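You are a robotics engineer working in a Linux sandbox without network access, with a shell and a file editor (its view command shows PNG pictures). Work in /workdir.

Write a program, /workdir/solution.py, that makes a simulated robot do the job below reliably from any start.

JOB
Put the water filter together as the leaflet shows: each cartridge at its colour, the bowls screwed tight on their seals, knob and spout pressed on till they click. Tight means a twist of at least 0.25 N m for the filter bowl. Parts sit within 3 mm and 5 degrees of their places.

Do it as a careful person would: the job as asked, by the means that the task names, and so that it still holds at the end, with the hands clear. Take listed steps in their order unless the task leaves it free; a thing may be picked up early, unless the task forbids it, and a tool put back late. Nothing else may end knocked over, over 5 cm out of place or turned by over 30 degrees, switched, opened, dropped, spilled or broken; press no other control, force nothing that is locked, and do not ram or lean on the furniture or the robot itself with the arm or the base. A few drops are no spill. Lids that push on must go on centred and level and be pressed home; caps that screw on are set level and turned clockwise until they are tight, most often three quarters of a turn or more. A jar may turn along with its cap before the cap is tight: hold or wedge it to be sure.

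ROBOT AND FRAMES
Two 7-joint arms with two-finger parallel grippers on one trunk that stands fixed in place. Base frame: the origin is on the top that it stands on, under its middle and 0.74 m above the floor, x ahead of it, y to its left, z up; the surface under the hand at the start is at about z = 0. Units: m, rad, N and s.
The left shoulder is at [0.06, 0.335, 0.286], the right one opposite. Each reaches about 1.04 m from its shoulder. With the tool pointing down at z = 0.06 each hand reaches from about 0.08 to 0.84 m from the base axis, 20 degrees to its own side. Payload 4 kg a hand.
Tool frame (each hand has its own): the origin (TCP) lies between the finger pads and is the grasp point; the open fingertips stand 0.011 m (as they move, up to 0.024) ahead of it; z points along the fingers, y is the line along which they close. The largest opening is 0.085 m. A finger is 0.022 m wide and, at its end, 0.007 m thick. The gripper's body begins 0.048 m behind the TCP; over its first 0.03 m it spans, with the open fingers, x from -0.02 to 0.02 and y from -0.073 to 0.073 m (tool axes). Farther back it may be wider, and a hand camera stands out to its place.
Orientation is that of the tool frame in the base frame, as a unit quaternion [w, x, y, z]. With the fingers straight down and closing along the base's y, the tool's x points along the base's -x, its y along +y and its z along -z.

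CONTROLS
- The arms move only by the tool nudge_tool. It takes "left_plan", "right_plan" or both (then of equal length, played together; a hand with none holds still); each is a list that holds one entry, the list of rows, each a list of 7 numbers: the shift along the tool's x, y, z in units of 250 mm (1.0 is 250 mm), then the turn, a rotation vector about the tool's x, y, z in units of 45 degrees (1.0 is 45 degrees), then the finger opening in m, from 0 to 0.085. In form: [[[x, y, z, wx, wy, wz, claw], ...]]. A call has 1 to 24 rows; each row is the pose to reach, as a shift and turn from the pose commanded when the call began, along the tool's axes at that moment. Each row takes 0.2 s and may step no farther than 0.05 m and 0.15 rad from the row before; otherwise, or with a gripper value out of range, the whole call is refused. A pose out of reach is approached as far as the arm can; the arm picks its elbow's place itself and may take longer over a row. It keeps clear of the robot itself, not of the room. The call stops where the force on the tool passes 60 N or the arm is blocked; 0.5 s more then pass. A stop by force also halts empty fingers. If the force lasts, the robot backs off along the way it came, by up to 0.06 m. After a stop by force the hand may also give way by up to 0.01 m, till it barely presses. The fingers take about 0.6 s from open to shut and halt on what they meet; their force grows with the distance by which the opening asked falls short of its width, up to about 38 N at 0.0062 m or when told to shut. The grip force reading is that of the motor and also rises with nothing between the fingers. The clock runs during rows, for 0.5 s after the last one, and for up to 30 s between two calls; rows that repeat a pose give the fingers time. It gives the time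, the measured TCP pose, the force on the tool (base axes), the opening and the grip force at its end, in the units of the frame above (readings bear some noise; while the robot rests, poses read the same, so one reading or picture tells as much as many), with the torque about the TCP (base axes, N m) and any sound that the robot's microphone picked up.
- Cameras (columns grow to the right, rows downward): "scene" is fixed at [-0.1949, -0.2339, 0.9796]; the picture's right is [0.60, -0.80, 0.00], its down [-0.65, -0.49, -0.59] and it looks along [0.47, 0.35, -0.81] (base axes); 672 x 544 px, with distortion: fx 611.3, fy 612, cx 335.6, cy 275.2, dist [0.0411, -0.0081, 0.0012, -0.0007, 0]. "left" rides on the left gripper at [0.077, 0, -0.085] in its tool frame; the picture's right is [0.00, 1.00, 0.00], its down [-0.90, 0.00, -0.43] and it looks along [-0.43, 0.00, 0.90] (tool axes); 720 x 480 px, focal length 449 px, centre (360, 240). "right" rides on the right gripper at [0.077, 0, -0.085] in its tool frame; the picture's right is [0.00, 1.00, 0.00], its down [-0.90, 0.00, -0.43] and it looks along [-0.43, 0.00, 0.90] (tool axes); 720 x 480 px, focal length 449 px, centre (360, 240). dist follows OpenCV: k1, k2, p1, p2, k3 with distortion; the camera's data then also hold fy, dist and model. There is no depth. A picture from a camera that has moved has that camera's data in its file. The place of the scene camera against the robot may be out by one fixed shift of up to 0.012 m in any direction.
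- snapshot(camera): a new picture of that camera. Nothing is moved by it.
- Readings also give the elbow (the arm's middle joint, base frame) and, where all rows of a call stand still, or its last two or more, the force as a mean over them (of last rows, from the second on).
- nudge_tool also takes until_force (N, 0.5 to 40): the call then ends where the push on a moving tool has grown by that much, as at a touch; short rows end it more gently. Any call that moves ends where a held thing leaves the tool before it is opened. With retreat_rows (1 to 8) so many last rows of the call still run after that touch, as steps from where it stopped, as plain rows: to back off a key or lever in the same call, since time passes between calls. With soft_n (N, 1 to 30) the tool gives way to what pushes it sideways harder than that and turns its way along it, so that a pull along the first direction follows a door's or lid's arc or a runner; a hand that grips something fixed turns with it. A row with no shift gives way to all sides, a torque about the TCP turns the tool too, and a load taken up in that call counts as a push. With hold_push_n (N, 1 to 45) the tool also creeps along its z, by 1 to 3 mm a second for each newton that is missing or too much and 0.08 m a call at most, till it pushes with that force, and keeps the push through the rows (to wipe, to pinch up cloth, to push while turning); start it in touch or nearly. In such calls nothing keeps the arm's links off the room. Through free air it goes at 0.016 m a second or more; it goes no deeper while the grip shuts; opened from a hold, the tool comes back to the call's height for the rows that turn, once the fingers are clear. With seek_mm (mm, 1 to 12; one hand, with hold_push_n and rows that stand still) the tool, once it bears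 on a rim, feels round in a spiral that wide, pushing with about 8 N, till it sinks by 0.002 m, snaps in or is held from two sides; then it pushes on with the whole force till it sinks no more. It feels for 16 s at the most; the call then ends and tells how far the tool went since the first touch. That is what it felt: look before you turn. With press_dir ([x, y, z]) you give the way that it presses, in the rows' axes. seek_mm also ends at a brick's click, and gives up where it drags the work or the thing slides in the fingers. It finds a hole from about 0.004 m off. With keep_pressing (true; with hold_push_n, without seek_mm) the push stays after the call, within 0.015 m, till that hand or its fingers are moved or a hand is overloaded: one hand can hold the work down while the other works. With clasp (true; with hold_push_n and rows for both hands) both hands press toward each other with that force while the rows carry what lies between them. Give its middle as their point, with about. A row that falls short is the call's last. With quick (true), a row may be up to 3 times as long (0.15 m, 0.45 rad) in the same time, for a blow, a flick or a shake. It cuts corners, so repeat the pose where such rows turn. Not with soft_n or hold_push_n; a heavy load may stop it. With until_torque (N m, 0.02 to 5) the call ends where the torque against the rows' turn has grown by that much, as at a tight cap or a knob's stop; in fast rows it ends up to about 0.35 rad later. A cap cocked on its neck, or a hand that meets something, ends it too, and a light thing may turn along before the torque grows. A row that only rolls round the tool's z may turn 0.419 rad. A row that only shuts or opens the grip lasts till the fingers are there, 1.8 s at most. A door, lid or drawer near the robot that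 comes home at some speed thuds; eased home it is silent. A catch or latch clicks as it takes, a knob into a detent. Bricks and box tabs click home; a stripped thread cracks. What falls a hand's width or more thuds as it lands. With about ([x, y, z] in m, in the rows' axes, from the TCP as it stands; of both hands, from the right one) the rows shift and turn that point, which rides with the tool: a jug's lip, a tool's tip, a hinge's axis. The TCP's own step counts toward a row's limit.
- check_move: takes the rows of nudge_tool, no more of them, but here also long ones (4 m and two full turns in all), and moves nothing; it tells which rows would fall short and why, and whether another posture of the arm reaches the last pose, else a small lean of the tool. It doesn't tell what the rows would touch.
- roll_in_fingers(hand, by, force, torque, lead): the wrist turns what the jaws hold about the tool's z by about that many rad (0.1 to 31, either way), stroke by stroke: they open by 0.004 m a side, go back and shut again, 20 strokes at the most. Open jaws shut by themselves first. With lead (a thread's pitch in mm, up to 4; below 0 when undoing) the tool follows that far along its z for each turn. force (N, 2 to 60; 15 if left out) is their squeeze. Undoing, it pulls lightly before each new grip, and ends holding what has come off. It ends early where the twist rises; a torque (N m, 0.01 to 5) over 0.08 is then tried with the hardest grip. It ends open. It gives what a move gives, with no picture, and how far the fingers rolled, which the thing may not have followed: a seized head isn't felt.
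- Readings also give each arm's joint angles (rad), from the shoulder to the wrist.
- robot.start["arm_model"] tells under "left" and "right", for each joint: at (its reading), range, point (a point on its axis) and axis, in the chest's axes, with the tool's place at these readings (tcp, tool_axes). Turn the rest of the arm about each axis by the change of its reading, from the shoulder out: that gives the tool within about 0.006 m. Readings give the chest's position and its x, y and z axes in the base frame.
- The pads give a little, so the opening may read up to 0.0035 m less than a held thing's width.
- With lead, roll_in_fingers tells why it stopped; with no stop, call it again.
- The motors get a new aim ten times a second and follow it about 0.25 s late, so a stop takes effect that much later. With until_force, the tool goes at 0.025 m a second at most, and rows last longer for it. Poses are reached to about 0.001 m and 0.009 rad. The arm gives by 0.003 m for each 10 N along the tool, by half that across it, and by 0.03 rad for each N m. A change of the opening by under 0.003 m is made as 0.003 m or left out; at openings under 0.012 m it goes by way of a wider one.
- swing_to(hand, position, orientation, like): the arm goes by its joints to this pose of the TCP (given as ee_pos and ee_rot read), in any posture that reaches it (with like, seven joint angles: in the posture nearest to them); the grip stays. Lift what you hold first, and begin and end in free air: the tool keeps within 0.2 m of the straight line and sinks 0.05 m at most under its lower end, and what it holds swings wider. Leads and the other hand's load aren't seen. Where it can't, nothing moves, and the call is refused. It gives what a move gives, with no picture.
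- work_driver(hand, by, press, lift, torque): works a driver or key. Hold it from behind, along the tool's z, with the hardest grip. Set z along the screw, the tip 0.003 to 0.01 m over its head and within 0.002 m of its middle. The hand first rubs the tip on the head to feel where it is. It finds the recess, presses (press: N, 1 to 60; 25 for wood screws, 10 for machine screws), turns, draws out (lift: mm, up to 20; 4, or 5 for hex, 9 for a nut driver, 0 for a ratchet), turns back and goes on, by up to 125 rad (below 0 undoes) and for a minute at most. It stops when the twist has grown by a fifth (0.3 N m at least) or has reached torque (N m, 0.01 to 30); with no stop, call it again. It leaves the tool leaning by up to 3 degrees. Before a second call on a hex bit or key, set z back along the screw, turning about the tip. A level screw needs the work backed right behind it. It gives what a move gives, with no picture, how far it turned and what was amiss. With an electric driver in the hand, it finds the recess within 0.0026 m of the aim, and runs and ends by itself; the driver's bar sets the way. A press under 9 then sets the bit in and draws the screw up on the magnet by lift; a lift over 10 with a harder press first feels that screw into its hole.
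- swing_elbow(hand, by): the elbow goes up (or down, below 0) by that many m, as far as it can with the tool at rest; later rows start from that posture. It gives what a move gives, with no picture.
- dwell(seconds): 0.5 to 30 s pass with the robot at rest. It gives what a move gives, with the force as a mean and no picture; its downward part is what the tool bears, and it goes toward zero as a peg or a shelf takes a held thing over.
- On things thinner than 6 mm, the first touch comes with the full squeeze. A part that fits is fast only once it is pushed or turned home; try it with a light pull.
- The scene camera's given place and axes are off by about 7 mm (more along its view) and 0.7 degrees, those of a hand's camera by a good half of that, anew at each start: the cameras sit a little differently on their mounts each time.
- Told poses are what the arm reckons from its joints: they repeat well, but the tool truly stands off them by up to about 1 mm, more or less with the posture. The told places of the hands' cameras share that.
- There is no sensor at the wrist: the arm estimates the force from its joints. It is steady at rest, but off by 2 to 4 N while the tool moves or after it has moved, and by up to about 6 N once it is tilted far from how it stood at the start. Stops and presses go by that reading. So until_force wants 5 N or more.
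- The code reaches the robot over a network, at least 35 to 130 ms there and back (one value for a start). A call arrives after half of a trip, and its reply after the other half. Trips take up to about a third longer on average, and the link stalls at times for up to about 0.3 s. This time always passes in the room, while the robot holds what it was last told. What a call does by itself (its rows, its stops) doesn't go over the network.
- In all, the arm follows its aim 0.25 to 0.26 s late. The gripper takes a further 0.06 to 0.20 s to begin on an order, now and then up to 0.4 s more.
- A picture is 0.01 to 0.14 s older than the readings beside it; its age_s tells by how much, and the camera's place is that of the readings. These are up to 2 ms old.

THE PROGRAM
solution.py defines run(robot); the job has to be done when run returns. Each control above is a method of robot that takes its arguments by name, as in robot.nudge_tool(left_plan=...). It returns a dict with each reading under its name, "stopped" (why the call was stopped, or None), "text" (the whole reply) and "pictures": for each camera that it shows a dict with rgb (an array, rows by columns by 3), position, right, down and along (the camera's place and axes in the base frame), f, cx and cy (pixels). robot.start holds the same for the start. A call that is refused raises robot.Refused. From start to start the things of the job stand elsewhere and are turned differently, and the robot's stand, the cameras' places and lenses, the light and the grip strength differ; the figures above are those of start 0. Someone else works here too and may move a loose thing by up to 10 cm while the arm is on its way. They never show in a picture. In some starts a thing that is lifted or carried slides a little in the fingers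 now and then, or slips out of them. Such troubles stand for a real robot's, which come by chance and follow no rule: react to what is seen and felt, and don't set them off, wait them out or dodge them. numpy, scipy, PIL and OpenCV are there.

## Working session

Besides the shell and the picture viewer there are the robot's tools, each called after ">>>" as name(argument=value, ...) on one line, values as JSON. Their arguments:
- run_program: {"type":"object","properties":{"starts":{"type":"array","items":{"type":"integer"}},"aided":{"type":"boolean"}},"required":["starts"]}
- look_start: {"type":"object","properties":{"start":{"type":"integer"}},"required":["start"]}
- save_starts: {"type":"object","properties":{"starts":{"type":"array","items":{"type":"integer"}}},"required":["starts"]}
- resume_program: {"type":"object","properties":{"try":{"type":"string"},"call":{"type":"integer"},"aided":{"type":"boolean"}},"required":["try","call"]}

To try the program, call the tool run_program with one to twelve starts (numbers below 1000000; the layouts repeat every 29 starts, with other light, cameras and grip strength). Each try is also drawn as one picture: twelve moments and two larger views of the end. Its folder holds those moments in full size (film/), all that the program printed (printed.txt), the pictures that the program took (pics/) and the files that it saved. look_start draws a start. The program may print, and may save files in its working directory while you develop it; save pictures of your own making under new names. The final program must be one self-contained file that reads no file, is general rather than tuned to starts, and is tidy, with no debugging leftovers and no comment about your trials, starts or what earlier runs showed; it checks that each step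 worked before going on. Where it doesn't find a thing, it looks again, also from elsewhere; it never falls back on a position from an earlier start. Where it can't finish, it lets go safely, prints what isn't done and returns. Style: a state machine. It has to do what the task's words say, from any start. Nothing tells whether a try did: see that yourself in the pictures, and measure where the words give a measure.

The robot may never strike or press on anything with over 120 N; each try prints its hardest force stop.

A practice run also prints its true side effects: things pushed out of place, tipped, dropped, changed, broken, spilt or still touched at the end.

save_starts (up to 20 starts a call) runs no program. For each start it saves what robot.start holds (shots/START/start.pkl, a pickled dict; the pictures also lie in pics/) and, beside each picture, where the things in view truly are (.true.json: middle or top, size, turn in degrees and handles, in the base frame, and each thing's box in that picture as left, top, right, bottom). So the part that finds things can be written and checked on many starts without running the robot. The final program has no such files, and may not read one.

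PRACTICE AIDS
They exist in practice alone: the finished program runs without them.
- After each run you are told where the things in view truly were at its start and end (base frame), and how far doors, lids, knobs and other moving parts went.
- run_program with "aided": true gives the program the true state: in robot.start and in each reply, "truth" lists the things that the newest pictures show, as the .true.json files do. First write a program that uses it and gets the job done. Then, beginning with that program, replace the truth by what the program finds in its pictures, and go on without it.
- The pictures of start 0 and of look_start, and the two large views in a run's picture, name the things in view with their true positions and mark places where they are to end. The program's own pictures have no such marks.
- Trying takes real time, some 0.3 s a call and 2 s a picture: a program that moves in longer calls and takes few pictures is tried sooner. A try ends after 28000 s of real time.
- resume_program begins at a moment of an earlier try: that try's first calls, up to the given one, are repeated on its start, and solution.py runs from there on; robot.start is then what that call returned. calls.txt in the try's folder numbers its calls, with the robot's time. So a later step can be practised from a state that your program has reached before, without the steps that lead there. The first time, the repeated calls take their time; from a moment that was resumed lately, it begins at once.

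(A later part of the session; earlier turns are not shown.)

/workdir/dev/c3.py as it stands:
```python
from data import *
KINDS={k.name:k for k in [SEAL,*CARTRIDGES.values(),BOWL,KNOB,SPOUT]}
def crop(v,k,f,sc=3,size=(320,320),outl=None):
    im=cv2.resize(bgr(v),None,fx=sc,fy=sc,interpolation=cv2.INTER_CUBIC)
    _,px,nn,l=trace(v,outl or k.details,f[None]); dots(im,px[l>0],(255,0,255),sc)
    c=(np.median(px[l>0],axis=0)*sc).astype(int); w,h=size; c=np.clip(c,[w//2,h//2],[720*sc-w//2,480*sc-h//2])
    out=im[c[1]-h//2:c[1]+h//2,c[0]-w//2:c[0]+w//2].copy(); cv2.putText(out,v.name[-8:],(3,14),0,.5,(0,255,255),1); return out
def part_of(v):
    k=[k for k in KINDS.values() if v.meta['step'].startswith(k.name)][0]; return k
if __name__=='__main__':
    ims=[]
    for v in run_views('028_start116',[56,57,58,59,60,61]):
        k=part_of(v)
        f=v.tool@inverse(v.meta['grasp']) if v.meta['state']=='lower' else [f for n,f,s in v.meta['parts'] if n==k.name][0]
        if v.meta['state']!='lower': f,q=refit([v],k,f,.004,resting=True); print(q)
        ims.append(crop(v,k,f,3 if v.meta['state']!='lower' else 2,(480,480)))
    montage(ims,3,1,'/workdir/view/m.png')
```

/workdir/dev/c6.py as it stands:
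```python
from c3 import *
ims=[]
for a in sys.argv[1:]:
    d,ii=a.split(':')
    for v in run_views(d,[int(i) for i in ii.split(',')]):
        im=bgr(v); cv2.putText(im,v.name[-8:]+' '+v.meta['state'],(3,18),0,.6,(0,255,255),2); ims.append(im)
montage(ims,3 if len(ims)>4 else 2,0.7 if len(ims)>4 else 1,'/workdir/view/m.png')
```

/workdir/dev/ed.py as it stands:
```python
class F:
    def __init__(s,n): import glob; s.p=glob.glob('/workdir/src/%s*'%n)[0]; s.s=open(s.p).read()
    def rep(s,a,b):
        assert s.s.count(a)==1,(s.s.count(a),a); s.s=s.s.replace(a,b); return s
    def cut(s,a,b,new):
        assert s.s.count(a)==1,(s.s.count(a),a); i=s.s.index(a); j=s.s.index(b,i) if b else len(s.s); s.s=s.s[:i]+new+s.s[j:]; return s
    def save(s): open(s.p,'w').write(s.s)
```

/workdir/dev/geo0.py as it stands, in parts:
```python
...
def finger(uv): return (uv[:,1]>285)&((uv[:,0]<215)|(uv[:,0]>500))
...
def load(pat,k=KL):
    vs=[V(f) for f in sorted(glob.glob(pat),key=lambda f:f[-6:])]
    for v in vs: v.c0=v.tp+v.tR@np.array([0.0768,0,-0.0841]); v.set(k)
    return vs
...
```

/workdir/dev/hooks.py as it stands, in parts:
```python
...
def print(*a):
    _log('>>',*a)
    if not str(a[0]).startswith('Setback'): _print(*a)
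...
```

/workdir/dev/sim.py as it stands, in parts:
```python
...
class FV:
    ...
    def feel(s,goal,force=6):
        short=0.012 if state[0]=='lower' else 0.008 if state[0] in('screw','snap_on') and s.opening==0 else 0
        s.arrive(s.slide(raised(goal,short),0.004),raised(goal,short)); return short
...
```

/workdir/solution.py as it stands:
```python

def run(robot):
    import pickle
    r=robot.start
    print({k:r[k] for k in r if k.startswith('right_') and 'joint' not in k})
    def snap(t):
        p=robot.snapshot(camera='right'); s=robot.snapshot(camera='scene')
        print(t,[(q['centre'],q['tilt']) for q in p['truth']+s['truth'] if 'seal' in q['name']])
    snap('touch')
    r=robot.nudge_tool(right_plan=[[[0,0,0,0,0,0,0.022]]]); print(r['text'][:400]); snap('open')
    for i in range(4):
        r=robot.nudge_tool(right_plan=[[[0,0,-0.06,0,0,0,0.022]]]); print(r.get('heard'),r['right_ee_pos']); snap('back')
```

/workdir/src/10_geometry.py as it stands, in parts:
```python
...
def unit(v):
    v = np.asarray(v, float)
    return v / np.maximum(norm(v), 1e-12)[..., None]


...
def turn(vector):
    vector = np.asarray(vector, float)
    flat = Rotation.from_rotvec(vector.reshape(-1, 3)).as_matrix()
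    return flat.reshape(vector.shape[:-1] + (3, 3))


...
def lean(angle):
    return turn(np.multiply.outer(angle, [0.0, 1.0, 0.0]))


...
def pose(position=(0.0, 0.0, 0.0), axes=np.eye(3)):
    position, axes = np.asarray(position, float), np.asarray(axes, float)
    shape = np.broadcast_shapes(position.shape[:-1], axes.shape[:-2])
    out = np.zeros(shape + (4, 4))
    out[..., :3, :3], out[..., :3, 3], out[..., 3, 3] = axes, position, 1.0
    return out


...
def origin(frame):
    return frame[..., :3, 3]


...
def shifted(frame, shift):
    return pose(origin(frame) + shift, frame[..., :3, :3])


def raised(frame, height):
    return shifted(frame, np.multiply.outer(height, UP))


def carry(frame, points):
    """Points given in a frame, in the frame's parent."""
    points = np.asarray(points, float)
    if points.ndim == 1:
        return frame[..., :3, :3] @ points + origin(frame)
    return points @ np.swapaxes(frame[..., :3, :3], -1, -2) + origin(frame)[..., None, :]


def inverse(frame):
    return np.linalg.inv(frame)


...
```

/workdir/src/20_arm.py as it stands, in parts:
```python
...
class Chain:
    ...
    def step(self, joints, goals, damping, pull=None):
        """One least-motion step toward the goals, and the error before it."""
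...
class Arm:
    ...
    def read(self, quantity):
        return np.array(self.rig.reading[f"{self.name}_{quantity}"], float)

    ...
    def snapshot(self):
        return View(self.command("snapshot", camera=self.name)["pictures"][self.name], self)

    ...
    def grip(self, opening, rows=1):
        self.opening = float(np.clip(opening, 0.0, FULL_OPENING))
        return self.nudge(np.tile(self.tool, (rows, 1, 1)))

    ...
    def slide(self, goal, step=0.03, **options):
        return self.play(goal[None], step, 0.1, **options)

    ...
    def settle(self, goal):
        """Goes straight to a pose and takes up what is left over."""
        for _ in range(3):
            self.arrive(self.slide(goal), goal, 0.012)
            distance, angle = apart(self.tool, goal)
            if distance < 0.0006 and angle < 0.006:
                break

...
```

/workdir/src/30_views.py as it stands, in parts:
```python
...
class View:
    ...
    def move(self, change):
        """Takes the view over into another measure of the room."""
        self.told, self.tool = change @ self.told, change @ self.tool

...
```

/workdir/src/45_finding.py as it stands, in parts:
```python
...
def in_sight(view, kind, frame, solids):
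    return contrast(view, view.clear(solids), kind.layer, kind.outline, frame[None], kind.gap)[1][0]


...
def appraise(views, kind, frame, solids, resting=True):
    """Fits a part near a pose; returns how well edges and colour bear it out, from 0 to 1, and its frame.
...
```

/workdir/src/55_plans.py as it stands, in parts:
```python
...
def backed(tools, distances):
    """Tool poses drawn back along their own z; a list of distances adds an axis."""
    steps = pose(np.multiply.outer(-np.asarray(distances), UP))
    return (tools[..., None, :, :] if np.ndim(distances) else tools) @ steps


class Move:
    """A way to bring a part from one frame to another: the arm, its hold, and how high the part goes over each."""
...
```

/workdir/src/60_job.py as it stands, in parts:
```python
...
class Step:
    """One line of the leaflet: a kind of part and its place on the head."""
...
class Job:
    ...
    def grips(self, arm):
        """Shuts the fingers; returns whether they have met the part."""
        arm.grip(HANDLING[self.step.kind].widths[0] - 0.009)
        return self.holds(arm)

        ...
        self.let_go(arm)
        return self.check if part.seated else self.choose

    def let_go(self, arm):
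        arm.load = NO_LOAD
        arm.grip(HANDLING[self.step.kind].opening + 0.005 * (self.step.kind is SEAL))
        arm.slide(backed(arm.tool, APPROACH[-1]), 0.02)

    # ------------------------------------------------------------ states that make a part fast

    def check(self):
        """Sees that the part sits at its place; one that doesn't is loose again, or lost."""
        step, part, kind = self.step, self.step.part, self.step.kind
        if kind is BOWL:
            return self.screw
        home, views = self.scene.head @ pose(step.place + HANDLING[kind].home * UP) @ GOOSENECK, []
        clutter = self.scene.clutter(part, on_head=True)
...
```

View /workdir/view/m.png

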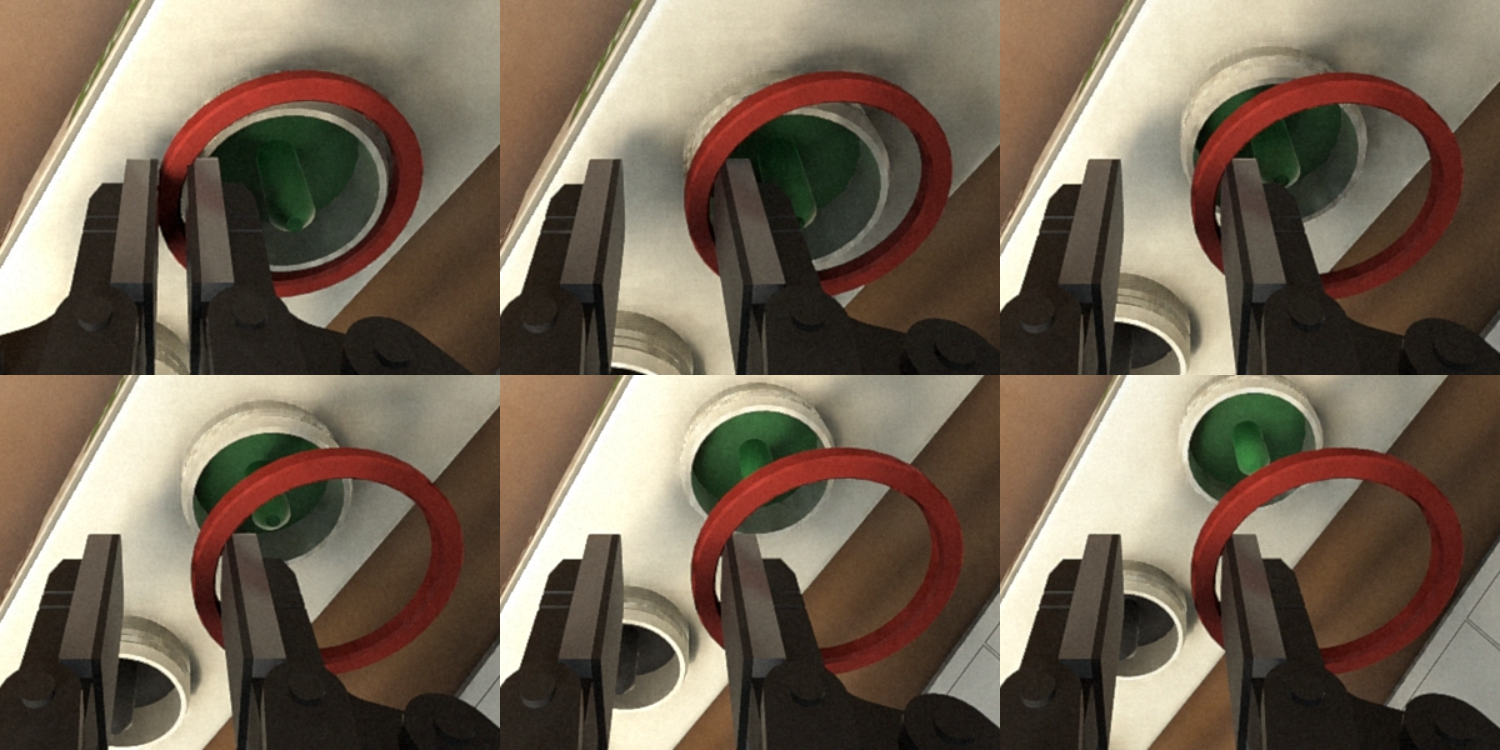

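```bash
cd /workdir; cat > dev/x_rel.py <<'EOF'

def run(robot):
    import pickle
    robot.start['arm_model']=pickle.load(open('/workdir/runs/040_start239/start.pkl','rb'))['arm_model']
    rig=Rig(robot); arm=rig.arms['right']; arm.opening=0.0; T=arm.tool
    def snap(t):
        p=robot.snapshot(camera='right')
        print(t,(origin(arm.tool)*1000).round(1),arm.width,arm.read('contact_force'),[(q['centre'],q['tilt']) for q in p['truth'] if 'seal' in q['name'] and abs(q['centre'][1]-.14)<.06 and q['centre'][0]>.3])
    arm.grip(0.012); snap('open12')
    arm.grip(0.0); snap('regrip')
    arm.grip(0.022); snap('open')
    arm.slide(raised(T,-0.004),0.002); snap('down4')
    arm.slide(raised(T,0.01),0.004); snap('up10')
    arm.grip(0.0); snap('regrip')
    arm.grip(0.022); snap('open')
    arm.slide(raised(T,0.04),0.02); snap('up40')
EOF
cat src/[0-9]*.py dev/x_rel.py > solution.py
```

```text
(no output)
```

>>> resume_program(try="040_start239", call=182, aided=true)

```text
start 239: the program ran to its end; ended at 378 s after 16 calls; force stops 0; side effects: wf seal2 is still touched; picture: runs/043_start239/film.png
truly, at the start (base frame, m): rubber seal middle [0.199, 0.261, 0.023], turned -73.0 degrees; white cartridge middle [0.376, 0.329, 0.052], turned -126.0 degrees; rubber seal middle [0.223, 0.185, 0.023], turned -73.0 degrees; green cartridge middle [0.306, 0.456, 0.052], turned -162.0 degrees; rubber seal middle [0.246, 0.108, 0.023], turned -73.0 degrees; black cartridge middle [0.107, 0.252, 0.052], turned -118.0 degrees; filter bowl middle [0.221, -0.154, 0.028], turned 71.0 degrees; filter bowl middle [0.526, -0.27, 0.028], turned 55.0 degrees; filter bowl middle [0.39, -0.273, 0.028], turned -12.0 degrees; spout middle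 [0.277, 0.009, 0.086], turned 17.0 degrees; tap knob middle [0.181, -0.068, 0.013], turned -82.0 degrees; leaflet middle [0.629, 0.124, 0.133], turned -79.0 degrees; parts board middle [0.232, 0.154, 0.016], turned -73.0 degrees
truly, at the end (base frame, m): rubber seal middle [0.2, 0.262, 0.023], turned -73.0 degrees; white cartridge middle [0.376, 0.329, 0.052], turned -126.0 degrees; rubber seal middle [0.395, 0.228, 0.037], turned -133.0 degrees; green cartridge middle [0.306, 0.456, 0.052], turned -162.0 degrees; rubber seal middle [0.401, 0.145, 0.093], turned -73.0 degrees; black cartridge middle [0.107, 0.252, 0.052], turned -118.0 degrees; filter bowl middle [0.221, -0.154, 0.028], turned 71.0 degrees; filter bowl middle [0.39, -0.273, 0.028], turned -12.0 degrees; spout middle [0.277, 0.009, 0.086], turned 17.0 degrees; tap knob middle [0.181, -0.068, 0.013], turned -82.0 degrees; parts board middle [0.232, 0.155, 0.016], turned -73.0 degrees; leaflet middle [0.629, 0.124, 0.133], turned -79.0 degrees
open12 [372.8 128.4  74.7] 0.012 [2.5 0.3 0. ] [([0.397, 0.143, 0.052], 4)]
regrip [372.8 128.4  74.7] 0.0072 [ 2.2  0.3 -0.5] [([0.395, 0.141, 0.052], 4)]
open [372.3 128.1  74.8] 0.022 [ 0.6 -0.5  0.7] [([0.4, 0.144, 0.052], 5)]
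down4 [373.3 128.7  74. ] 0.022 [ 0.5 -0.4  4.7] [([0.399, 0.144, 0.051], 7)]
up10 [372.5 128.2  81.1] 0.022 [1.2 0.2 0. ] [([0.401, 0.145, 0.059], 2)]
regrip [372.6 128.2  80.5] 0.0072 [ 2.  -0.5 -0.2] [([0.394, 0.141, 0.058], 4)]
open [372.6 128.2  80.6] 0.022 [ 2.  -0.5 -0.2] [([0.401, 0.145, 0.058], 3)]
up40 [372.1 128.2 115.6] 0.022 [ 1.8 -0.4  0.2] [([0.401, 0.145, 0.093], 3)]
```

```bash
cd /workdir; cat > dev/x_rel.py <<'EOF'

def run(robot):
    import pickle
    robot.start['arm_model']=pickle.load(open('/workdir/runs/040_start239/start.pkl','rb'))['arm_model']
    rig=Rig(robot); arm=rig.arms['right']; arm.opening=0.0; T=arm.tool
    def snap(t):
        p=robot.snapshot(camera='right')
        print(t,(origin(arm.tool)*1000).round(1),arm.width,arm.read('contact_force'),[(q['centre'],q['tilt']) for q in p['truth'] if 'seal' in q['name'] and abs(q['centre'][1]-.14)<.06 and q['centre'][0]>.3])
    inward=unit([.395-T[0,3],.141-T[1,3],0]); tip=carry(T,[0,0,.024])+0.003*inward
    R=pose(tip,turn(0.15*np.cross(UP,inward)))@pose(-tip)@T
    arm.slide(R); snap('tilted')
    arm.grip(0.022); snap('open')
    arm.slide(raised(arm.tool,0.02),0.01); snap('up')
EOF
cat src/[0-9]*.py dev/x_rel.py > solution.py
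```

```text
(no output)
```

>>> resume_program(try="040_start239", call=182, aided=true)

```text
start 239: the program ran to its end; ended at 371 s after 6 calls; force stops 0; side effects: none; picture: runs/044_start239/film.png
truly, at the start (base frame, m): rubber seal middle [0.199, 0.261, 0.023], turned -73.0 degrees; white cartridge middle [0.376, 0.329, 0.052], turned -126.0 degrees; rubber seal middle [0.223, 0.185, 0.023], turned -73.0 degrees; green cartridge middle [0.306, 0.456, 0.052], turned -162.0 degrees; rubber seal middle [0.246, 0.108, 0.023], turned -73.0 degrees; black cartridge middle [0.107, 0.252, 0.052], turned -118.0 degrees; filter bowl middle [0.221, -0.154, 0.028], turned 71.0 degrees; filter bowl middle [0.526, -0.27, 0.028], turned 55.0 degrees; filter bowl middle [0.39, -0.273, 0.028], turned -12.0 degrees; spout middle [0.277, 0.009, 0.086], turned 17.0 degrees; tap knob middle [0.181, -0.068, 0.013], turned -82.0 degrees; leaflet middle [0.629, 0.124, 0.133], turned -79.0 degrees; parts board middle [0.232, 0.154, 0.016], turned -73.0 degrees
truly, at the end (base frame, m): rubber seal middle [0.2, 0.262, 0.023], turned -73.0 degrees; white cartridge middle [0.376, 0.329, 0.052], turned -126.0 degrees; rubber seal middle [0.395, 0.228, 0.037], turned -133.0 degrees; green cartridge middle [0.306, 0.456, 0.052], turned -162.0 degrees; rubber seal middle [0.394, 0.14, 0.037], turned -78.0 degrees; black cartridge middle [0.107, 0.252, 0.052], turned -118.0 degrees; filter bowl middle [0.221, -0.154, 0.028], turned 71.0 degrees; filter bowl middle [0.39, -0.273, 0.028], turned -12.0 degrees; spout middle [0.277, 0.009, 0.086], turned 17.0 degrees; tap knob middle [0.181, -0.068, 0.013], turned -82.0 degrees; parts board middle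 [0.232, 0.155, 0.016], turned -73.0 degrees; leaflet middle [0.629, 0.124, 0.133], turned -79.0 degrees
tilted [376.3 130.3  75.5] 0.0072 [3.4 1.3 1.1] [([0.395, 0.141, 0.048], 14)]
open [374.3 129.2  75.3] 0.022 [ 0.7 -1.4  2.1] [([0.394, 0.14, 0.037], 0)]
up [375.5 130.2  94.7] 0.022 [1.8 2.5 0.2] [([0.394, 0.14, 0.037], 0)]
```

```bash
cd /workdir/dev && cat > /tmp/e5.py <<'EOF'
from ed import F
f=F('60')
f.rep('''        self.let_go(arm)
        return self.check if part.seated else self.choose
''','''        rest = arm.tool
        self.let_go(arm)
        if kind is SEAL:
            self.wipe_off(arm, rest)
        return self.check if part.seated else self.choose

    def wipe_off(self, arm, rest):
        """A seal can cling to the inner finger. It is then set down again, tipped so far that the neck holds it back."""
        pivot = self.move.target @ pose([SEAL.WALL - 0.003, 0.0, 0.0])
        for tip in (0.15, 0.2, 0.25):
            if not self.grips(arm):
                return
            arm.settle(backed(rest, 0.02))
            arm.feel(rest)
            arm.slide(pivot @ pose(axes=lean(-tip)) @ inverse(pivot) @ rest)
            self.let_go(arm)
''').save()
F('45').rep('''    leaning = appraise(views, kind, frame, solids, resting=False)
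''','''    if sum(in_sight(view, kind, frame, solids) > 0.3 for view in views) < 2:
        return merit, frame
    leaning = appraise(views, kind, frame, solids, resting=False)
''').save()
EOF
PYTHONPATH=. python /tmp/e5.py; awk '/examine \[bowl at the black/{f=1} f' ../runs/040_start243/log.txt | grep -v swing | head -24 | cut -c1-150; python c6.py 040_start243:67,68,69,70
```

```text
 870.8 examine [bowl at the black neck] #65
 877.2    measure 2 0.83 
 877.2    err [-0.4, -1.0, 0.5] tilt 90/90 yawerr 0
 877.2 plan  #67
 877.2    right hold [10.0, 0.0, 91.0] tilt 60 on head cpu 0.3
 877.2 pick  #67
 881.6    offset [-0.7, 0.2, -0.0] err [-1.1, -0.8, 0.5] tilt 90/90 yawerr 0
 888.0    feel short 0.6 z 38.5
 889.1 >> Setback in pick: the fingers closed to 0.046 m, which is not the bowl.
 889.1 recover  #68
 892.1 examine [bowl at the black neck] #68
 893.7    LOSE bowl err [106.9, -24.8, -0.5] tilt 90/91 yawerr -127
 893.7    err [-1.3, -0.9, -0.5] tilt 90/91 yawerr -176
 893.7 examine [bowl at the black neck] #69
 901.0    measure 2 0.86 
 901.0    err [-1.4, -1.3, -0.5] tilt 90/91 yawerr -177
 901.0 plan  #71
 901.0    right hold [0.0, 0.0, 72.0] tilt 50 on head cpu 0.3
 901.0 pick  #71
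 911.4    offset [-0.4, 1.0, -0.0] err [-1.8, -0.2, -0.5] tilt 90/91 yawerr -177
 917.0    feel short 0.4 z 28.5
 919.3    width 0.0569 42.7
 919.3 bring  #72
 924.2 lower  #72
```

View /workdir/view/m.png

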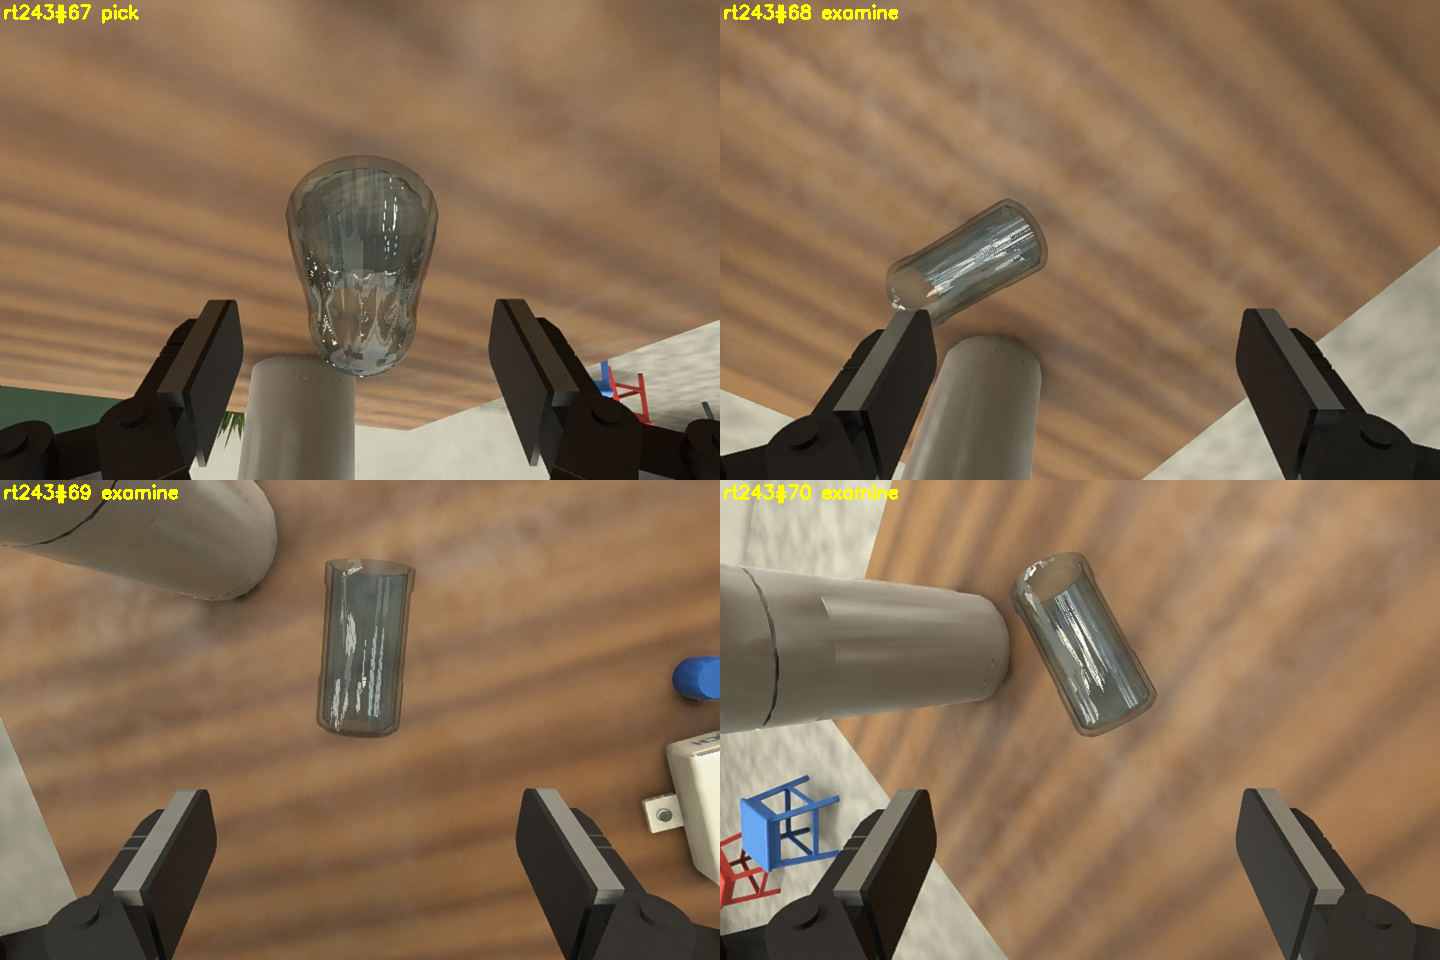

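```bash
cd /workdir; awk '$2>880 && $2<892' runs/040_start243/calls.txt; cat > dev/x_rel.py <<'EOF'

def run(robot):
    import pickle
    robot.start['arm_model']=pickle.load(open('/workdir/runs/040_start243/start.pkl','rb'))['arm_model']
    rig=Rig(robot); arm=rig.arms['right']; arm.opening=0.072; T=arm.tool
    def snap(t):
        p=robot.snapshot(camera='right')
        print(t,(origin(arm.tool)*1000).round(1),arm.width,arm.squeeze,arm.read('contact_force'),[(q['centre'],q['tilt'],q['yaw']) for q in p['truth'] if 'bowl' in q['name']])
    snap('there')
    arm.grip(0.046); snap('grip')
EOF
cat src/[0-9]*.py dev/x_rel.py > solution.py
```

```text
429 881.6 s nudge_tool
430 881.7 s snapshot
431 882.5 s nudge_tool
432 884.0 s nudge_tool
433 884.8 s nudge_tool
434 888.0 s nudge_tool
435 889.1 s nudge_tool
436 890.1 s nudge_tool
437 890.2 s check_move
```

>>> resume_program(try="040_start243", call=434, aided=true)

```text
start 243: the program ran to its end; ended at 889 s after 3 calls; force stops 0; side effects: none; picture: runs/045_start243/film.png
truly, at the start (base frame, m): rubber seal middle [0.209, 0.298, 0.023], turned -90.0 degrees; white cartridge middle [0.325, 0.389, 0.052], turned 162.0 degrees; rubber seal middle [0.209, 0.218, 0.023], turned -90.0 degrees; green cartridge middle [0.397, 0.516, 0.052], turned 84.0 degrees; rubber seal middle [0.209, 0.138, 0.023], turned -90.0 degrees; black cartridge middle [0.211, 0.443, 0.052], turned 120.0 degrees; filter bowl middle [0.242, -0.136, 0.028], turned 130.0 degrees; filter bowl middle [0.458, -0.264, 0.028], turned 42.0 degrees; filter bowl middle [0.281, -0.275, 0.028], turned 117.0 degrees; spout middle [0.209, 0.034, 0.086], turned 0.0 degrees; tap knob middle [0.258, -0.045, 0.013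], turned -63.0 degrees; leaflet middle [0.572, 0.075, 0.133], turned -95.0 degrees
truly, at the end (base frame, m): rubber seal middle [0.344, 0.051, 0.037], turned -97.0 degrees; white cartridge middle [0.345, 0.229, 0.086], turned 133.0 degrees; rubber seal middle [0.344, 0.228, 0.037], turned -90.0 degrees; green cartridge middle [0.345, 0.141, 0.086], turned 25.0 degrees; rubber seal middle [0.345, 0.14, 0.037], turned -93.0 degrees; black cartridge middle [0.344, 0.052, 0.086], turned 134.0 degrees; filter bowl middle [0.345, 0.228, 0.093], turned -42.0 degrees; filter bowl middle [0.345, 0.14, 0.093], turned -169.0 degrees; filter bowl middle [0.173, -0.251, 0.029], turned -116.0 degrees; spout middle [0.209, 0.034, 0.086], turned 0.0 degrees; tap knob middle [0.258, -0.045, 0.013], turned -63.0 degrees; leaflet middle [0.572, 0.075, 0.133], turned -95.0 degrees
there [ 312.8 -258.7   38.5] 0.072 0.1 [-0.7  0.3  1. ] [([0.345, 0.228, 0.093], 0, -42.0), ([0.345, 0.14, 0.093], 0, -169.0), ([0.173, -0.251, 0.029], 91, -116.0)]
grip [ 312.9 -258.8   38.5] 0.0461 0.1 [-1.2 -1.2  0.4] [([0.345, 0.228, 0.093], 0, -42.0), ([0.345, 0.14, 0.093], 0, -169.0), ([0.173, -0.251, 0.029], 91, -116.0)]
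```

```bash
cd /workdir; cat > dev/x_rel.py <<'EOF'

def run(robot):
    import pickle
    robot.start['arm_model']=pickle.load(open('/workdir/runs/040_start239/start.pkl','rb'))['arm_model']
    j=Job(robot); arm=j.rig.arms['right']; arm.opening=0.0; T=arm.tool
    x=pickle.load(open('/workdir/runs/040_start239/meta.pkl','rb'))[30]
    j.step=Step('s',SEAL,NECKS[1]); j.move=Move(arm,x['grasp'],None,0,T@inverse(x['grasp']),0)
    def snap(t):
        p=robot.snapshot(camera='right')
        print(t,(origin(arm.tool)*1000).round(1),arm.width,arm.read('contact_force'),[(q['centre'],q['tilt']) for q in p['truth'] if 'seal' in q['name'] and abs(q['centre'][1]-.14)<.06 and q['centre'][0]>.3])
    g=j.grips
    def grips(a):
        r=g(a); snap('grips %s'%r); return r
    j.grips=grips
    j.let_go(arm); j.wipe_off(arm,T)
EOF
cat src/[0-9]*.py dev/x_rel.py > solution.py
```

```text
(no output)
```

>>> resume_program(try="040_start239", call=182, aided=true)

```text
start 239: the program ran to its end; ended at 395 s after 26 calls; force stops 0; side effects: wf seal2 is still touched; picture: runs/046_start239/film.png
truly, at the start (base frame, m): rubber seal middle [0.199, 0.261, 0.023], turned -73.0 degrees; white cartridge middle [0.376, 0.329, 0.052], turned -126.0 degrees; rubber seal middle [0.223, 0.185, 0.023], turned -73.0 degrees; green cartridge middle [0.306, 0.456, 0.052], turned -162.0 degrees; rubber seal middle [0.246, 0.108, 0.023], turned -73.0 degrees; black cartridge middle [0.107, 0.252, 0.052], turned -118.0 degrees; filter bowl middle [0.221, -0.154, 0.028], turned 71.0 degrees; filter bowl middle [0.526, -0.27, 0.028], turned 55.0 degrees; filter bowl middle [0.39, -0.273, 0.028], turned -12.0 degrees; spout middle [0.277, 0.009, 0.086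], turned 17.0 degrees; tap knob middle [0.181, -0.068, 0.013], turned -82.0 degrees; leaflet middle [0.629, 0.124, 0.133], turned -79.0 degrees; parts board middle [0.232, 0.154, 0.016], turned -73.0 degrees
truly, at the end (base frame, m): rubber seal middle [0.2, 0.262, 0.023], turned -73.0 degrees; white cartridge middle [0.376, 0.329, 0.052], turned -126.0 degrees; rubber seal middle [0.395, 0.228, 0.037], turned -133.0 degrees; green cartridge middle [0.306, 0.456, 0.052], turned -162.0 degrees; rubber seal middle [0.416, 0.151, 0.103], turned -73.0 degrees; black cartridge middle [0.107, 0.252, 0.052], turned -118.0 degrees; filter bowl middle [0.221, -0.154, 0.028], turned 71.0 degrees; filter bowl middle [0.526, -0.27, 0.028], turned 55.0 degrees; filter bowl middle [0.39, -0.273, 0.028], turned -12.0 degrees; spout middle [0.277, 0.009, 0.086], turned 17.0 degrees; tap knob middle [0.181, -0.068, 0.013], turned -82.0 degrees; parts board middle [0.232, 0.155, 0.016], turned -73.0 degrees; leaflet middle [0.629, 0.124, 0.133], turned -79.0 degrees
grips True [373.7 128.3 134.8] 0.0072 [ 0.7  0.8 -1. ] [([0.396, 0.141, 0.112], 4)]
grips True [386.  134.5 133.3] 0.0072 [1.6 1.2 0.5] [([0.405, 0.146, 0.107], 11)]
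grips True [389.6 135.8 133. ] 0.0068 [ 1.4  0.7 -0.8] [([0.407, 0.146, 0.106], 13)]
```

```bash
cd /workdir; python - <<'EOF'
s=open('dev/x_rel.py').read()
s=s.replace("    j.let_go(arm); j.wipe_off","""    def let_go(a):
        snap('tipped'); a.grip(0.022); snap('open'); a.slide(backed(a.tool,0.06),0.02)
    j.let_go=let_go
    j.let_go(arm); j.wipe_off""")
open('dev/x_rel.py','w').write(s)
EOF
cat src/[0-9]*.py dev/x_rel.py > solution.py
```

```text
(no output)
```

>>> resume_program(try="040_start239", call=182, aided=true)

```text
start 239: the program ran to its end; ended at 396 s after 33 calls; force stops 0; side effects: wf seal2 is still touched; picture: runs/047_start239/film.png
truly, at the start (base frame, m): rubber seal middle [0.199, 0.261, 0.023], turned -73.0 degrees; white cartridge middle [0.376, 0.329, 0.052], turned -126.0 degrees; rubber seal middle [0.223, 0.185, 0.023], turned -73.0 degrees; green cartridge middle [0.306, 0.456, 0.052], turned -162.0 degrees; rubber seal middle [0.246, 0.108, 0.023], turned -73.0 degrees; black cartridge middle [0.107, 0.252, 0.052], turned -118.0 degrees; filter bowl middle [0.221, -0.154, 0.028], turned 71.0 degrees; filter bowl middle [0.526, -0.27, 0.028], turned 55.0 degrees; filter bowl middle [0.39, -0.273, 0.028], turned -12.0 degrees; spout middle [0.277, 0.009, 0.086], turned 17.0 degrees; tap knob middle [0.181, -0.068, 0.013], turned -82.0 degrees; leaflet middle [0.629, 0.124, 0.133], turned -79.0 degrees; parts board middle [0.232, 0.154, 0.016], turned -73.0 degrees
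truly, at the end (base frame, m): rubber seal middle [0.2, 0.262, 0.023], turned -73.0 degrees; white cartridge middle [0.376, 0.329, 0.052], turned -126.0 degrees; rubber seal middle [0.395, 0.228, 0.037], turned -133.0 degrees; green cartridge middle [0.306, 0.456, 0.052], turned -162.0 degrees; rubber seal middle [0.415, 0.151, 0.103], turned -73.0 degrees; black cartridge middle [0.107, 0.252, 0.052], turned -118.0 degrees; filter bowl middle [0.221, -0.154, 0.028], turned 71.0 degrees; filter bowl middle [0.526, -0.27, 0.028], turned 55.0 degrees; filter bowl middle [0.39, -0.273, 0.028], turned -12.0 degrees; spout middle [0.277, 0.009, 0.086], turned 17.0 degrees; tap knob middle [0.181, -0.068, 0.013], turned -82.0 degrees; parts board middle [0.232, 0.155, 0.016], turned -73.0 degrees; leaflet middle [0.629, 0.124, 0.133], turned -79.0 degrees
tipped [372.7 128.3  74.6] 0.0072 [ 1.4 -0.7  0.9] [([0.395, 0.141, 0.051], 6)]
open [372.3 128.1  74.9] 0.022 [ 0.2 -1.1  1.2] [([0.4, 0.144, 0.052], 6)]
grips True [374.1 128.  134.7] 0.0072 [0.2 1.5 0.2] [([0.396, 0.141, 0.112], 4)]
tipped [376.  130.1  75.5] 0.0072 [ 2.2 -1.   2.6] [([0.395, 0.141, 0.049], 12)]
open [375.7 129.7  75.6] 0.022 [ 1.3 -2.   3.8] [([0.398, 0.142, 0.048], 17)]
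grips True [385.3 134.4 133.6] 0.0072 [1.2 0.4 0.3] [([0.404, 0.145, 0.108], 11)]
tipped [376.8 130.7  75.7] 0.0068 [ 1.2 -0.7  2. ] [([0.395, 0.141, 0.049], 14)]
open [376.1 130.6  76. ] 0.022 [ 0.4 -1.9  4. ] [([0.397, 0.142, 0.047], 21)]
grips True [388.7 136.4 132.6] 0.0072 [0.8 0.3 0.2] [([0.407, 0.147, 0.106], 13)]
tipped [378.2 131.2  76. ] 0.0072 [ 1.6 -1.4  4.4] [([0.395, 0.141, 0.048], 16)]
open [377.1 130.5  76.6] 0.022 [-0.7 -1.7  2.6] [([0.396, 0.142, 0.047], 22)]
```

```bash
cd /workdir; python - <<'EOF'
s=open('dev/x_rel.py').read()
i=s.index("    def let_go(a)")
s=s[:i]+'''    j.let_go(arm); rest=T
    pivot = j.move.target @ pose([SEAL.WALL - 0.003, 0.0, 0.0])
    j.grips(arm)
    arm.settle(backed(rest, 0.02)); arm.feel(rest)
    tipped=pivot @ pose(axes=lean(-0.15)) @ inverse(pivot) @ rest
    arm.slide(tipped); snap('tipped')
    arm.grip(0.018); snap('open')
    for s in (0.004,0.008,-0.008,0.0):
        arm.slide(tipped@pose([s,0,-0.0005]),0.004); snap('side %s'%s)
    j.let_go(arm); j.grips(arm)
'''
open('dev/x_rel.py','w').write(s)
EOF
cat src/[0-9]*.py dev/x_rel.py > solution.py
```

```text
(no output)
```

>>> resume_program(try="040_start239", call=182, aided=true)

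```text
start 239: the program ran to its end; ended at 387 s after 24 calls; force stops 0; side effects: none; picture: runs/048_start239/film.png
truly, at the start (base frame, m): rubber seal middle [0.199, 0.261, 0.023], turned -73.0 degrees; white cartridge middle [0.376, 0.329, 0.052], turned -126.0 degrees; rubber seal middle [0.223, 0.185, 0.023], turned -73.0 degrees; green cartridge middle [0.306, 0.456, 0.052], turned -162.0 degrees; rubber seal middle [0.246, 0.108, 0.023], turned -73.0 degrees; black cartridge middle [0.107, 0.252, 0.052], turned -118.0 degrees; filter bowl middle [0.221, -0.154, 0.028], turned 71.0 degrees; filter bowl middle [0.526, -0.27, 0.028], turned 55.0 degrees; filter bowl middle [0.39, -0.273, 0.028], turned -12.0 degrees; spout middle [0.277, 0.009, 0.086], turned 17.0 degrees; tap knob middle [0.181, -0.068, 0.013], turned -82.0 degrees; leaflet middle [0.629, 0.124, 0.133], turned -79.0 degrees; parts board middle [0.232, 0.154, 0.016], turned -73.0 degrees
truly, at the end (base frame, m): rubber seal middle [0.2, 0.262, 0.023], turned -73.0 degrees; white cartridge middle [0.376, 0.329, 0.052], turned -126.0 degrees; rubber seal middle [0.395, 0.228, 0.037], turned -133.0 degrees; green cartridge middle [0.306, 0.456, 0.052], turned -162.0 degrees; rubber seal middle [0.396, 0.139, 0.037], turned -66.0 degrees; black cartridge middle [0.107, 0.252, 0.052], turned -118.0 degrees; filter bowl middle [0.221, -0.154, 0.028], turned 71.0 degrees; filter bowl middle [0.39, -0.273, 0.028], turned -12.0 degrees; spout middle [0.277, 0.009, 0.086], turned 17.0 degrees; tap knob middle [0.181, -0.068, 0.013], turned -82.0 degrees; parts board middle [0.232, 0.155, 0.016], turned -73.0 degrees; leaflet middle [0.629, 0.124, 0.133], turned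 -79.0 degrees
grips True [374.2 127.8 135. ] 0.0072 [-0.1  1.   0.1] [([0.396, 0.141, 0.112], 4)]
tipped [376.4 129.8  75.7] 0.0072 [1.6 0.8 2. ] [([0.395, 0.141, 0.049], 13)]
open [376.  129.6  75.9] 0.0176 [ 0.5 -0.2  4. ] [([0.398, 0.143, 0.048], 14)]
side 0.004 [376.2 130.5  75.2] 0.018 [ 2.2 -4.9  5.4] [([0.397, 0.143, 0.048], 16)]
side 0.008 [377.  131.4  75. ] 0.018 [  6.4 -13.    6.7] [([0.397, 0.142, 0.048], 17)]
side -0.008 [375.5 130.2  75.3] 0.018 [ 1.6 -4.6  5.2] [([0.397, 0.142, 0.048], 14)]
side 0.0 [375.4 130.4  75.2] 0.018 [ 1.6 -4.2  4.5] [([0.397, 0.142, 0.048], 14)]
grips False [383.4 135.4 132. ] 0.0 [ 1.4 -0.1  0.2] [([0.396, 0.139, 0.037], 0)]
```

```bash
cd /workdir; for d in runs/03[679]_* runs/040_*; do awk -v d=$(basename $d) '/examine \[/{s=($0~/seal/)} s&&/width/{w=$3; f=$4} s&&/hand \[/{h=$0; sub(/.*fitted/,"",h)} s&&w&&/feel short/{print w,f,$4,$6,h,d; w=""}' $d/log.txt; done > /tmp/w.txt; cut -d' ' -f1 /tmp/w.txt | sort | uniq -c | tr '\n' ';'; echo; cut -d' ' -f2 /tmp/w.txt | sort -n | awk '{a[NR]=$1} END{print NR,a[1],a[int(NR/2)],a[NR]}'; grep 239 /tmp/w.txt
```

```text
      1 0.0056;      1 0.0064;      1 0.0068;      5 0.007;     18 0.0071;     30 0.0072;     14 0.0073;     10 0.0075;     19 0.0076;     10 0.0077;
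109 12.1 43.2 61.8
0.0076 42.6 8.4 74.9  err [-3.3, -0.0, -2.8] tilt 4/6 040_start239
0.0072 43.1 11.2 74.9  err [0.1, -0.6, -0.9] tilt 4/4 040_start239
```

```bash
cd /workdir; python - <<'EOF'
s=open('dev/x_rel.py').read()
i=s.index("    j.let_go(arm); rest=T")
s=s[:i]+'''    j.let_go(arm); rest=T
    pivot = j.move.target @ pose([SEAL.WALL - 0.003, 0.0, 0.0])
    for tip in (0.15,0.2,0.25):
        if not j.grips(arm): return
        arm.settle(backed(rest, 0.02)); arm.feel(rest)
        tipped=pivot @ pose([-0.002,0,0],lean(-tip)) @ inverse(pivot) @ rest
        arm.slide(tipped); snap('tipped')
        arm.grip(0.028); snap('open')
        arm.slide(backed(arm.tool,0.06),0.02)
    j.grips(arm)
'''
open('dev/x_rel.py','w').write(s)
EOF
cat src/[0-9]*.py dev/x_rel.py > solution.py
```

```text
(no output)
```

>>> resume_program(try="040_start239", call=182, aided=true)

```text
start 239: the program ran to its end; ended at 380 s after 15 calls; force stops 0; side effects: none; picture: runs/049_start239/film.png
truly, at the start (base frame, m): rubber seal middle [0.199, 0.261, 0.023], turned -73.0 degrees; white cartridge middle [0.376, 0.329, 0.052], turned -126.0 degrees; rubber seal middle [0.223, 0.185, 0.023], turned -73.0 degrees; green cartridge middle [0.306, 0.456, 0.052], turned -162.0 degrees; rubber seal middle [0.246, 0.108, 0.023], turned -73.0 degrees; black cartridge middle [0.107, 0.252, 0.052], turned -118.0 degrees; filter bowl middle [0.221, -0.154, 0.028], turned 71.0 degrees; filter bowl middle [0.526, -0.27, 0.028], turned 55.0 degrees; filter bowl middle [0.39, -0.273, 0.028], turned -12.0 degrees; spout middle [0.277, 0.009, 0.086], turned 17.0 degrees; tap knob middle [0.181, -0.068, 0.013], turned -82.0 degrees; leaflet middle [0.629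, 0.124, 0.133], turned -79.0 degrees; parts board middle [0.232, 0.154, 0.016], turned -73.0 degrees
truly, at the end (base frame, m): rubber seal middle [0.2, 0.262, 0.023], turned -73.0 degrees; white cartridge middle [0.376, 0.329, 0.052], turned -126.0 degrees; rubber seal middle [0.395, 0.228, 0.037], turned -133.0 degrees; green cartridge middle [0.306, 0.456, 0.052], turned -162.0 degrees; rubber seal middle [0.4, 0.146, 0.047], turned -89.0 degrees; black cartridge middle [0.107, 0.252, 0.052], turned -118.0 degrees; filter bowl middle [0.221, -0.154, 0.028], turned 71.0 degrees; filter bowl middle [0.39, -0.273, 0.028], turned -12.0 degrees; spout middle [0.277, 0.009, 0.086], turned 17.0 degrees; tap knob middle [0.181, -0.068, 0.013], turned -82.0 degrees; parts board middle [0.232, 0.155, 0.016], turned -73.0 degrees; leaflet middle [0.629, 0.124, 0.133], turned -79.0 degrees
grips True [374.2 127.8 135. ] 0.0072 [-0.1  1.   0.1] [([0.396, 0.141, 0.112], 4)]
tipped [378.4 130.8  75.2] 0.0072 [2.1 0.6 1.4] [([0.397, 0.142, 0.049], 12)]
open [376.4 130.   74.2] 0.0284 [-1.3 -1.1  3. ] [([0.396, 0.142, 0.048], 23)]
grips False [387.  134.8 133.3] 0.0 [ 1.1  2.3 -1. ] [([0.4, 0.146, 0.047], 22)]
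```

```bash
cd /workdir/dev && cat > /tmp/e6.py <<'EOF'
from ed import F
f=F('60')
f.cut('''        for tip in (0.15, 0.2, 0.25):''','''    # ------------------------------------------------------------ states that make''','''        for wider in (0.007, 0.01, 0.013, 0.013, 0.013):
            if not self.grips(arm):
                return
            arm.settle(backed(rest, 0.02))
            arm.feel(rest)
            arm.slide(pivot @ pose([-0.002, 0.0, 0.0], lean(-0.15)) @ inverse(pivot) @ rest)
            self.let_go(arm, wider)

    def let_go(self, arm, wider=0.0):
        arm.load = NO_LOAD
        arm.grip(HANDLING[self.step.kind].opening + wider)
        arm.slide(backed(arm.tool, APPROACH[-1]), 0.02)

''')
f.rep('''        rest = arm.tool
        self.let_go(arm)
        if kind is SEAL:
            self.wipe_off(arm, rest)
''','''        if kind is SEAL:
            self.shed_seal(arm)
        else:
            self.let_go(arm)
''')
f.rep('''    def wipe_off(self, arm, rest):
        """A seal can cling to the inner finger. It is then set down again, tipped so far that the neck holds it back."""
        pivot = self.move.target @ pose([SEAL.WALL - 0.003, 0.0, 0.0])
''','''    def shed_seal(self, arm):
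        """A seal can cling to the inner finger. It is then set down again, tipped so far that the neck holds it back."""
        rest, pivot = arm.tool, self.move.target @ pose([SEAL.WALL - 0.003, 0.0, 0.0])
        self.let_go(arm, 0.005)
''')
f.save()
EOF
PYTHONPATH=. python /tmp/e6.py; cd ..; python - <<'EOF'
s=open('dev/x_rel.py').read()
i=s.index("    j.let_go(arm); rest=T")
s=s[:i]+'''    j.shed_seal(arm)
'''
open('dev/x_rel.py','w').write(s)
EOF
cat src/[0-9]*.py dev/x_rel.py > solution.py
```

```text
(no output)
```

>>> resume_program(try="040_start239", call=182, aided=true)

```text
start 239: the program ran to its end; ended at 414 s after 45 calls; force stops 0; side effects: wf seal2 is still touched; picture: runs/050_start239/film.png
truly, at the start (base frame, m): rubber seal middle [0.199, 0.261, 0.023], turned -73.0 degrees; white cartridge middle [0.376, 0.329, 0.052], turned -126.0 degrees; rubber seal middle [0.223, 0.185, 0.023], turned -73.0 degrees; green cartridge middle [0.306, 0.456, 0.052], turned -162.0 degrees; rubber seal middle [0.246, 0.108, 0.023], turned -73.0 degrees; black cartridge middle [0.107, 0.252, 0.052], turned -118.0 degrees; filter bowl middle [0.221, -0.154, 0.028], turned 71.0 degrees; filter bowl middle [0.526, -0.27, 0.028], turned 55.0 degrees; filter bowl middle [0.39, -0.273, 0.028], turned -12.0 degrees; spout middle [0.277, 0.009, 0.086], turned 17.0 degrees; tap knob middle [0.181, -0.068, 0.013], turned -82.0 degrees; leaflet middle [0.629, 0.124, 0.133], turned -79.0 degrees; parts board middle [0.232, 0.154, 0.016], turned -73.0 degrees
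truly, at the end (base frame, m): rubber seal middle [0.2, 0.262, 0.023], turned -73.0 degrees; white cartridge middle [0.376, 0.329, 0.052], turned -126.0 degrees; rubber seal middle [0.395, 0.228, 0.037], turned -133.0 degrees; green cartridge middle [0.306, 0.456, 0.052], turned -162.0 degrees; rubber seal middle [0.416, 0.152, 0.108], turned -74.0 degrees; black cartridge middle [0.107, 0.252, 0.052], turned -118.0 degrees; filter bowl middle [0.221, -0.154, 0.028], turned 71.0 degrees; filter bowl middle [0.39, -0.273, 0.028], turned -12.0 degrees; spout middle [0.277, 0.009, 0.086], turned 17.0 degrees; tap knob middle [0.181, -0.068, 0.013], turned -82.0 degrees; parts board middle [0.232, 0.155, 0.016], turned -73.0 degrees; leaflet middle [0.629, 0.124, 0.133], turned -79.0 degrees
grips True [373.7 128.3 134.8] 0.0072 [ 0.7  0.8 -1. ] [([0.396, 0.141, 0.112], 4)]
grips True [386.8 134.8 133.4] 0.0072 [ 0.5  0.8 -1.3] [([0.406, 0.146, 0.108], 11)]
grips True [387.4 134.8 133.5] 0.0072 [ 1.1  0.2 -0.2] [([0.407, 0.146, 0.109], 8)]
grips True [386.5 134.9 132.7] 0.0072 [ 0.6  0.4 -0.7] [([0.406, 0.146, 0.109], 7)]
grips True [387.2 135.5 132.8] 0.0072 [ 0.3  0.5 -0.1] [([0.406, 0.146, 0.109], 6)]
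```

```bash
cd /workdir; python - <<'EOF'
s=open('dev/x_rel.py').read()
i=s.index("    j.shed_seal(arm)")
s=s[:i]+'''    inward=unit([.395-T[0,3],.141-T[1,3],0])
    arm.grip(0.03); arm.slide(raised(T,0.02)); 
    A=shifted(T,-inward*(0.0343+0.0115+0.003)); arm.settle(raised(A,0.02)); arm.settle(raised(A,0.001)); snap('beside')
    for i in range(1,8):
        arm.slide(shifted(raised(A,0.001),inward*0.0025*i),0.002); snap('in %d'%i)
    arm.slide(raised(arm.tool,0.04)); j.grips(arm)
'''
open('dev/x_rel.py','w').write(s.replace(" and abs(q['centre'][1]-.14)<.06 and q['centre'][0]>.3"," and q['centre'][1]<.2 and q['centre'][0]>.28"))
EOF
cat src/[0-9]*.py dev/x_rel.py > solution.py
```

```text
(no output)
```

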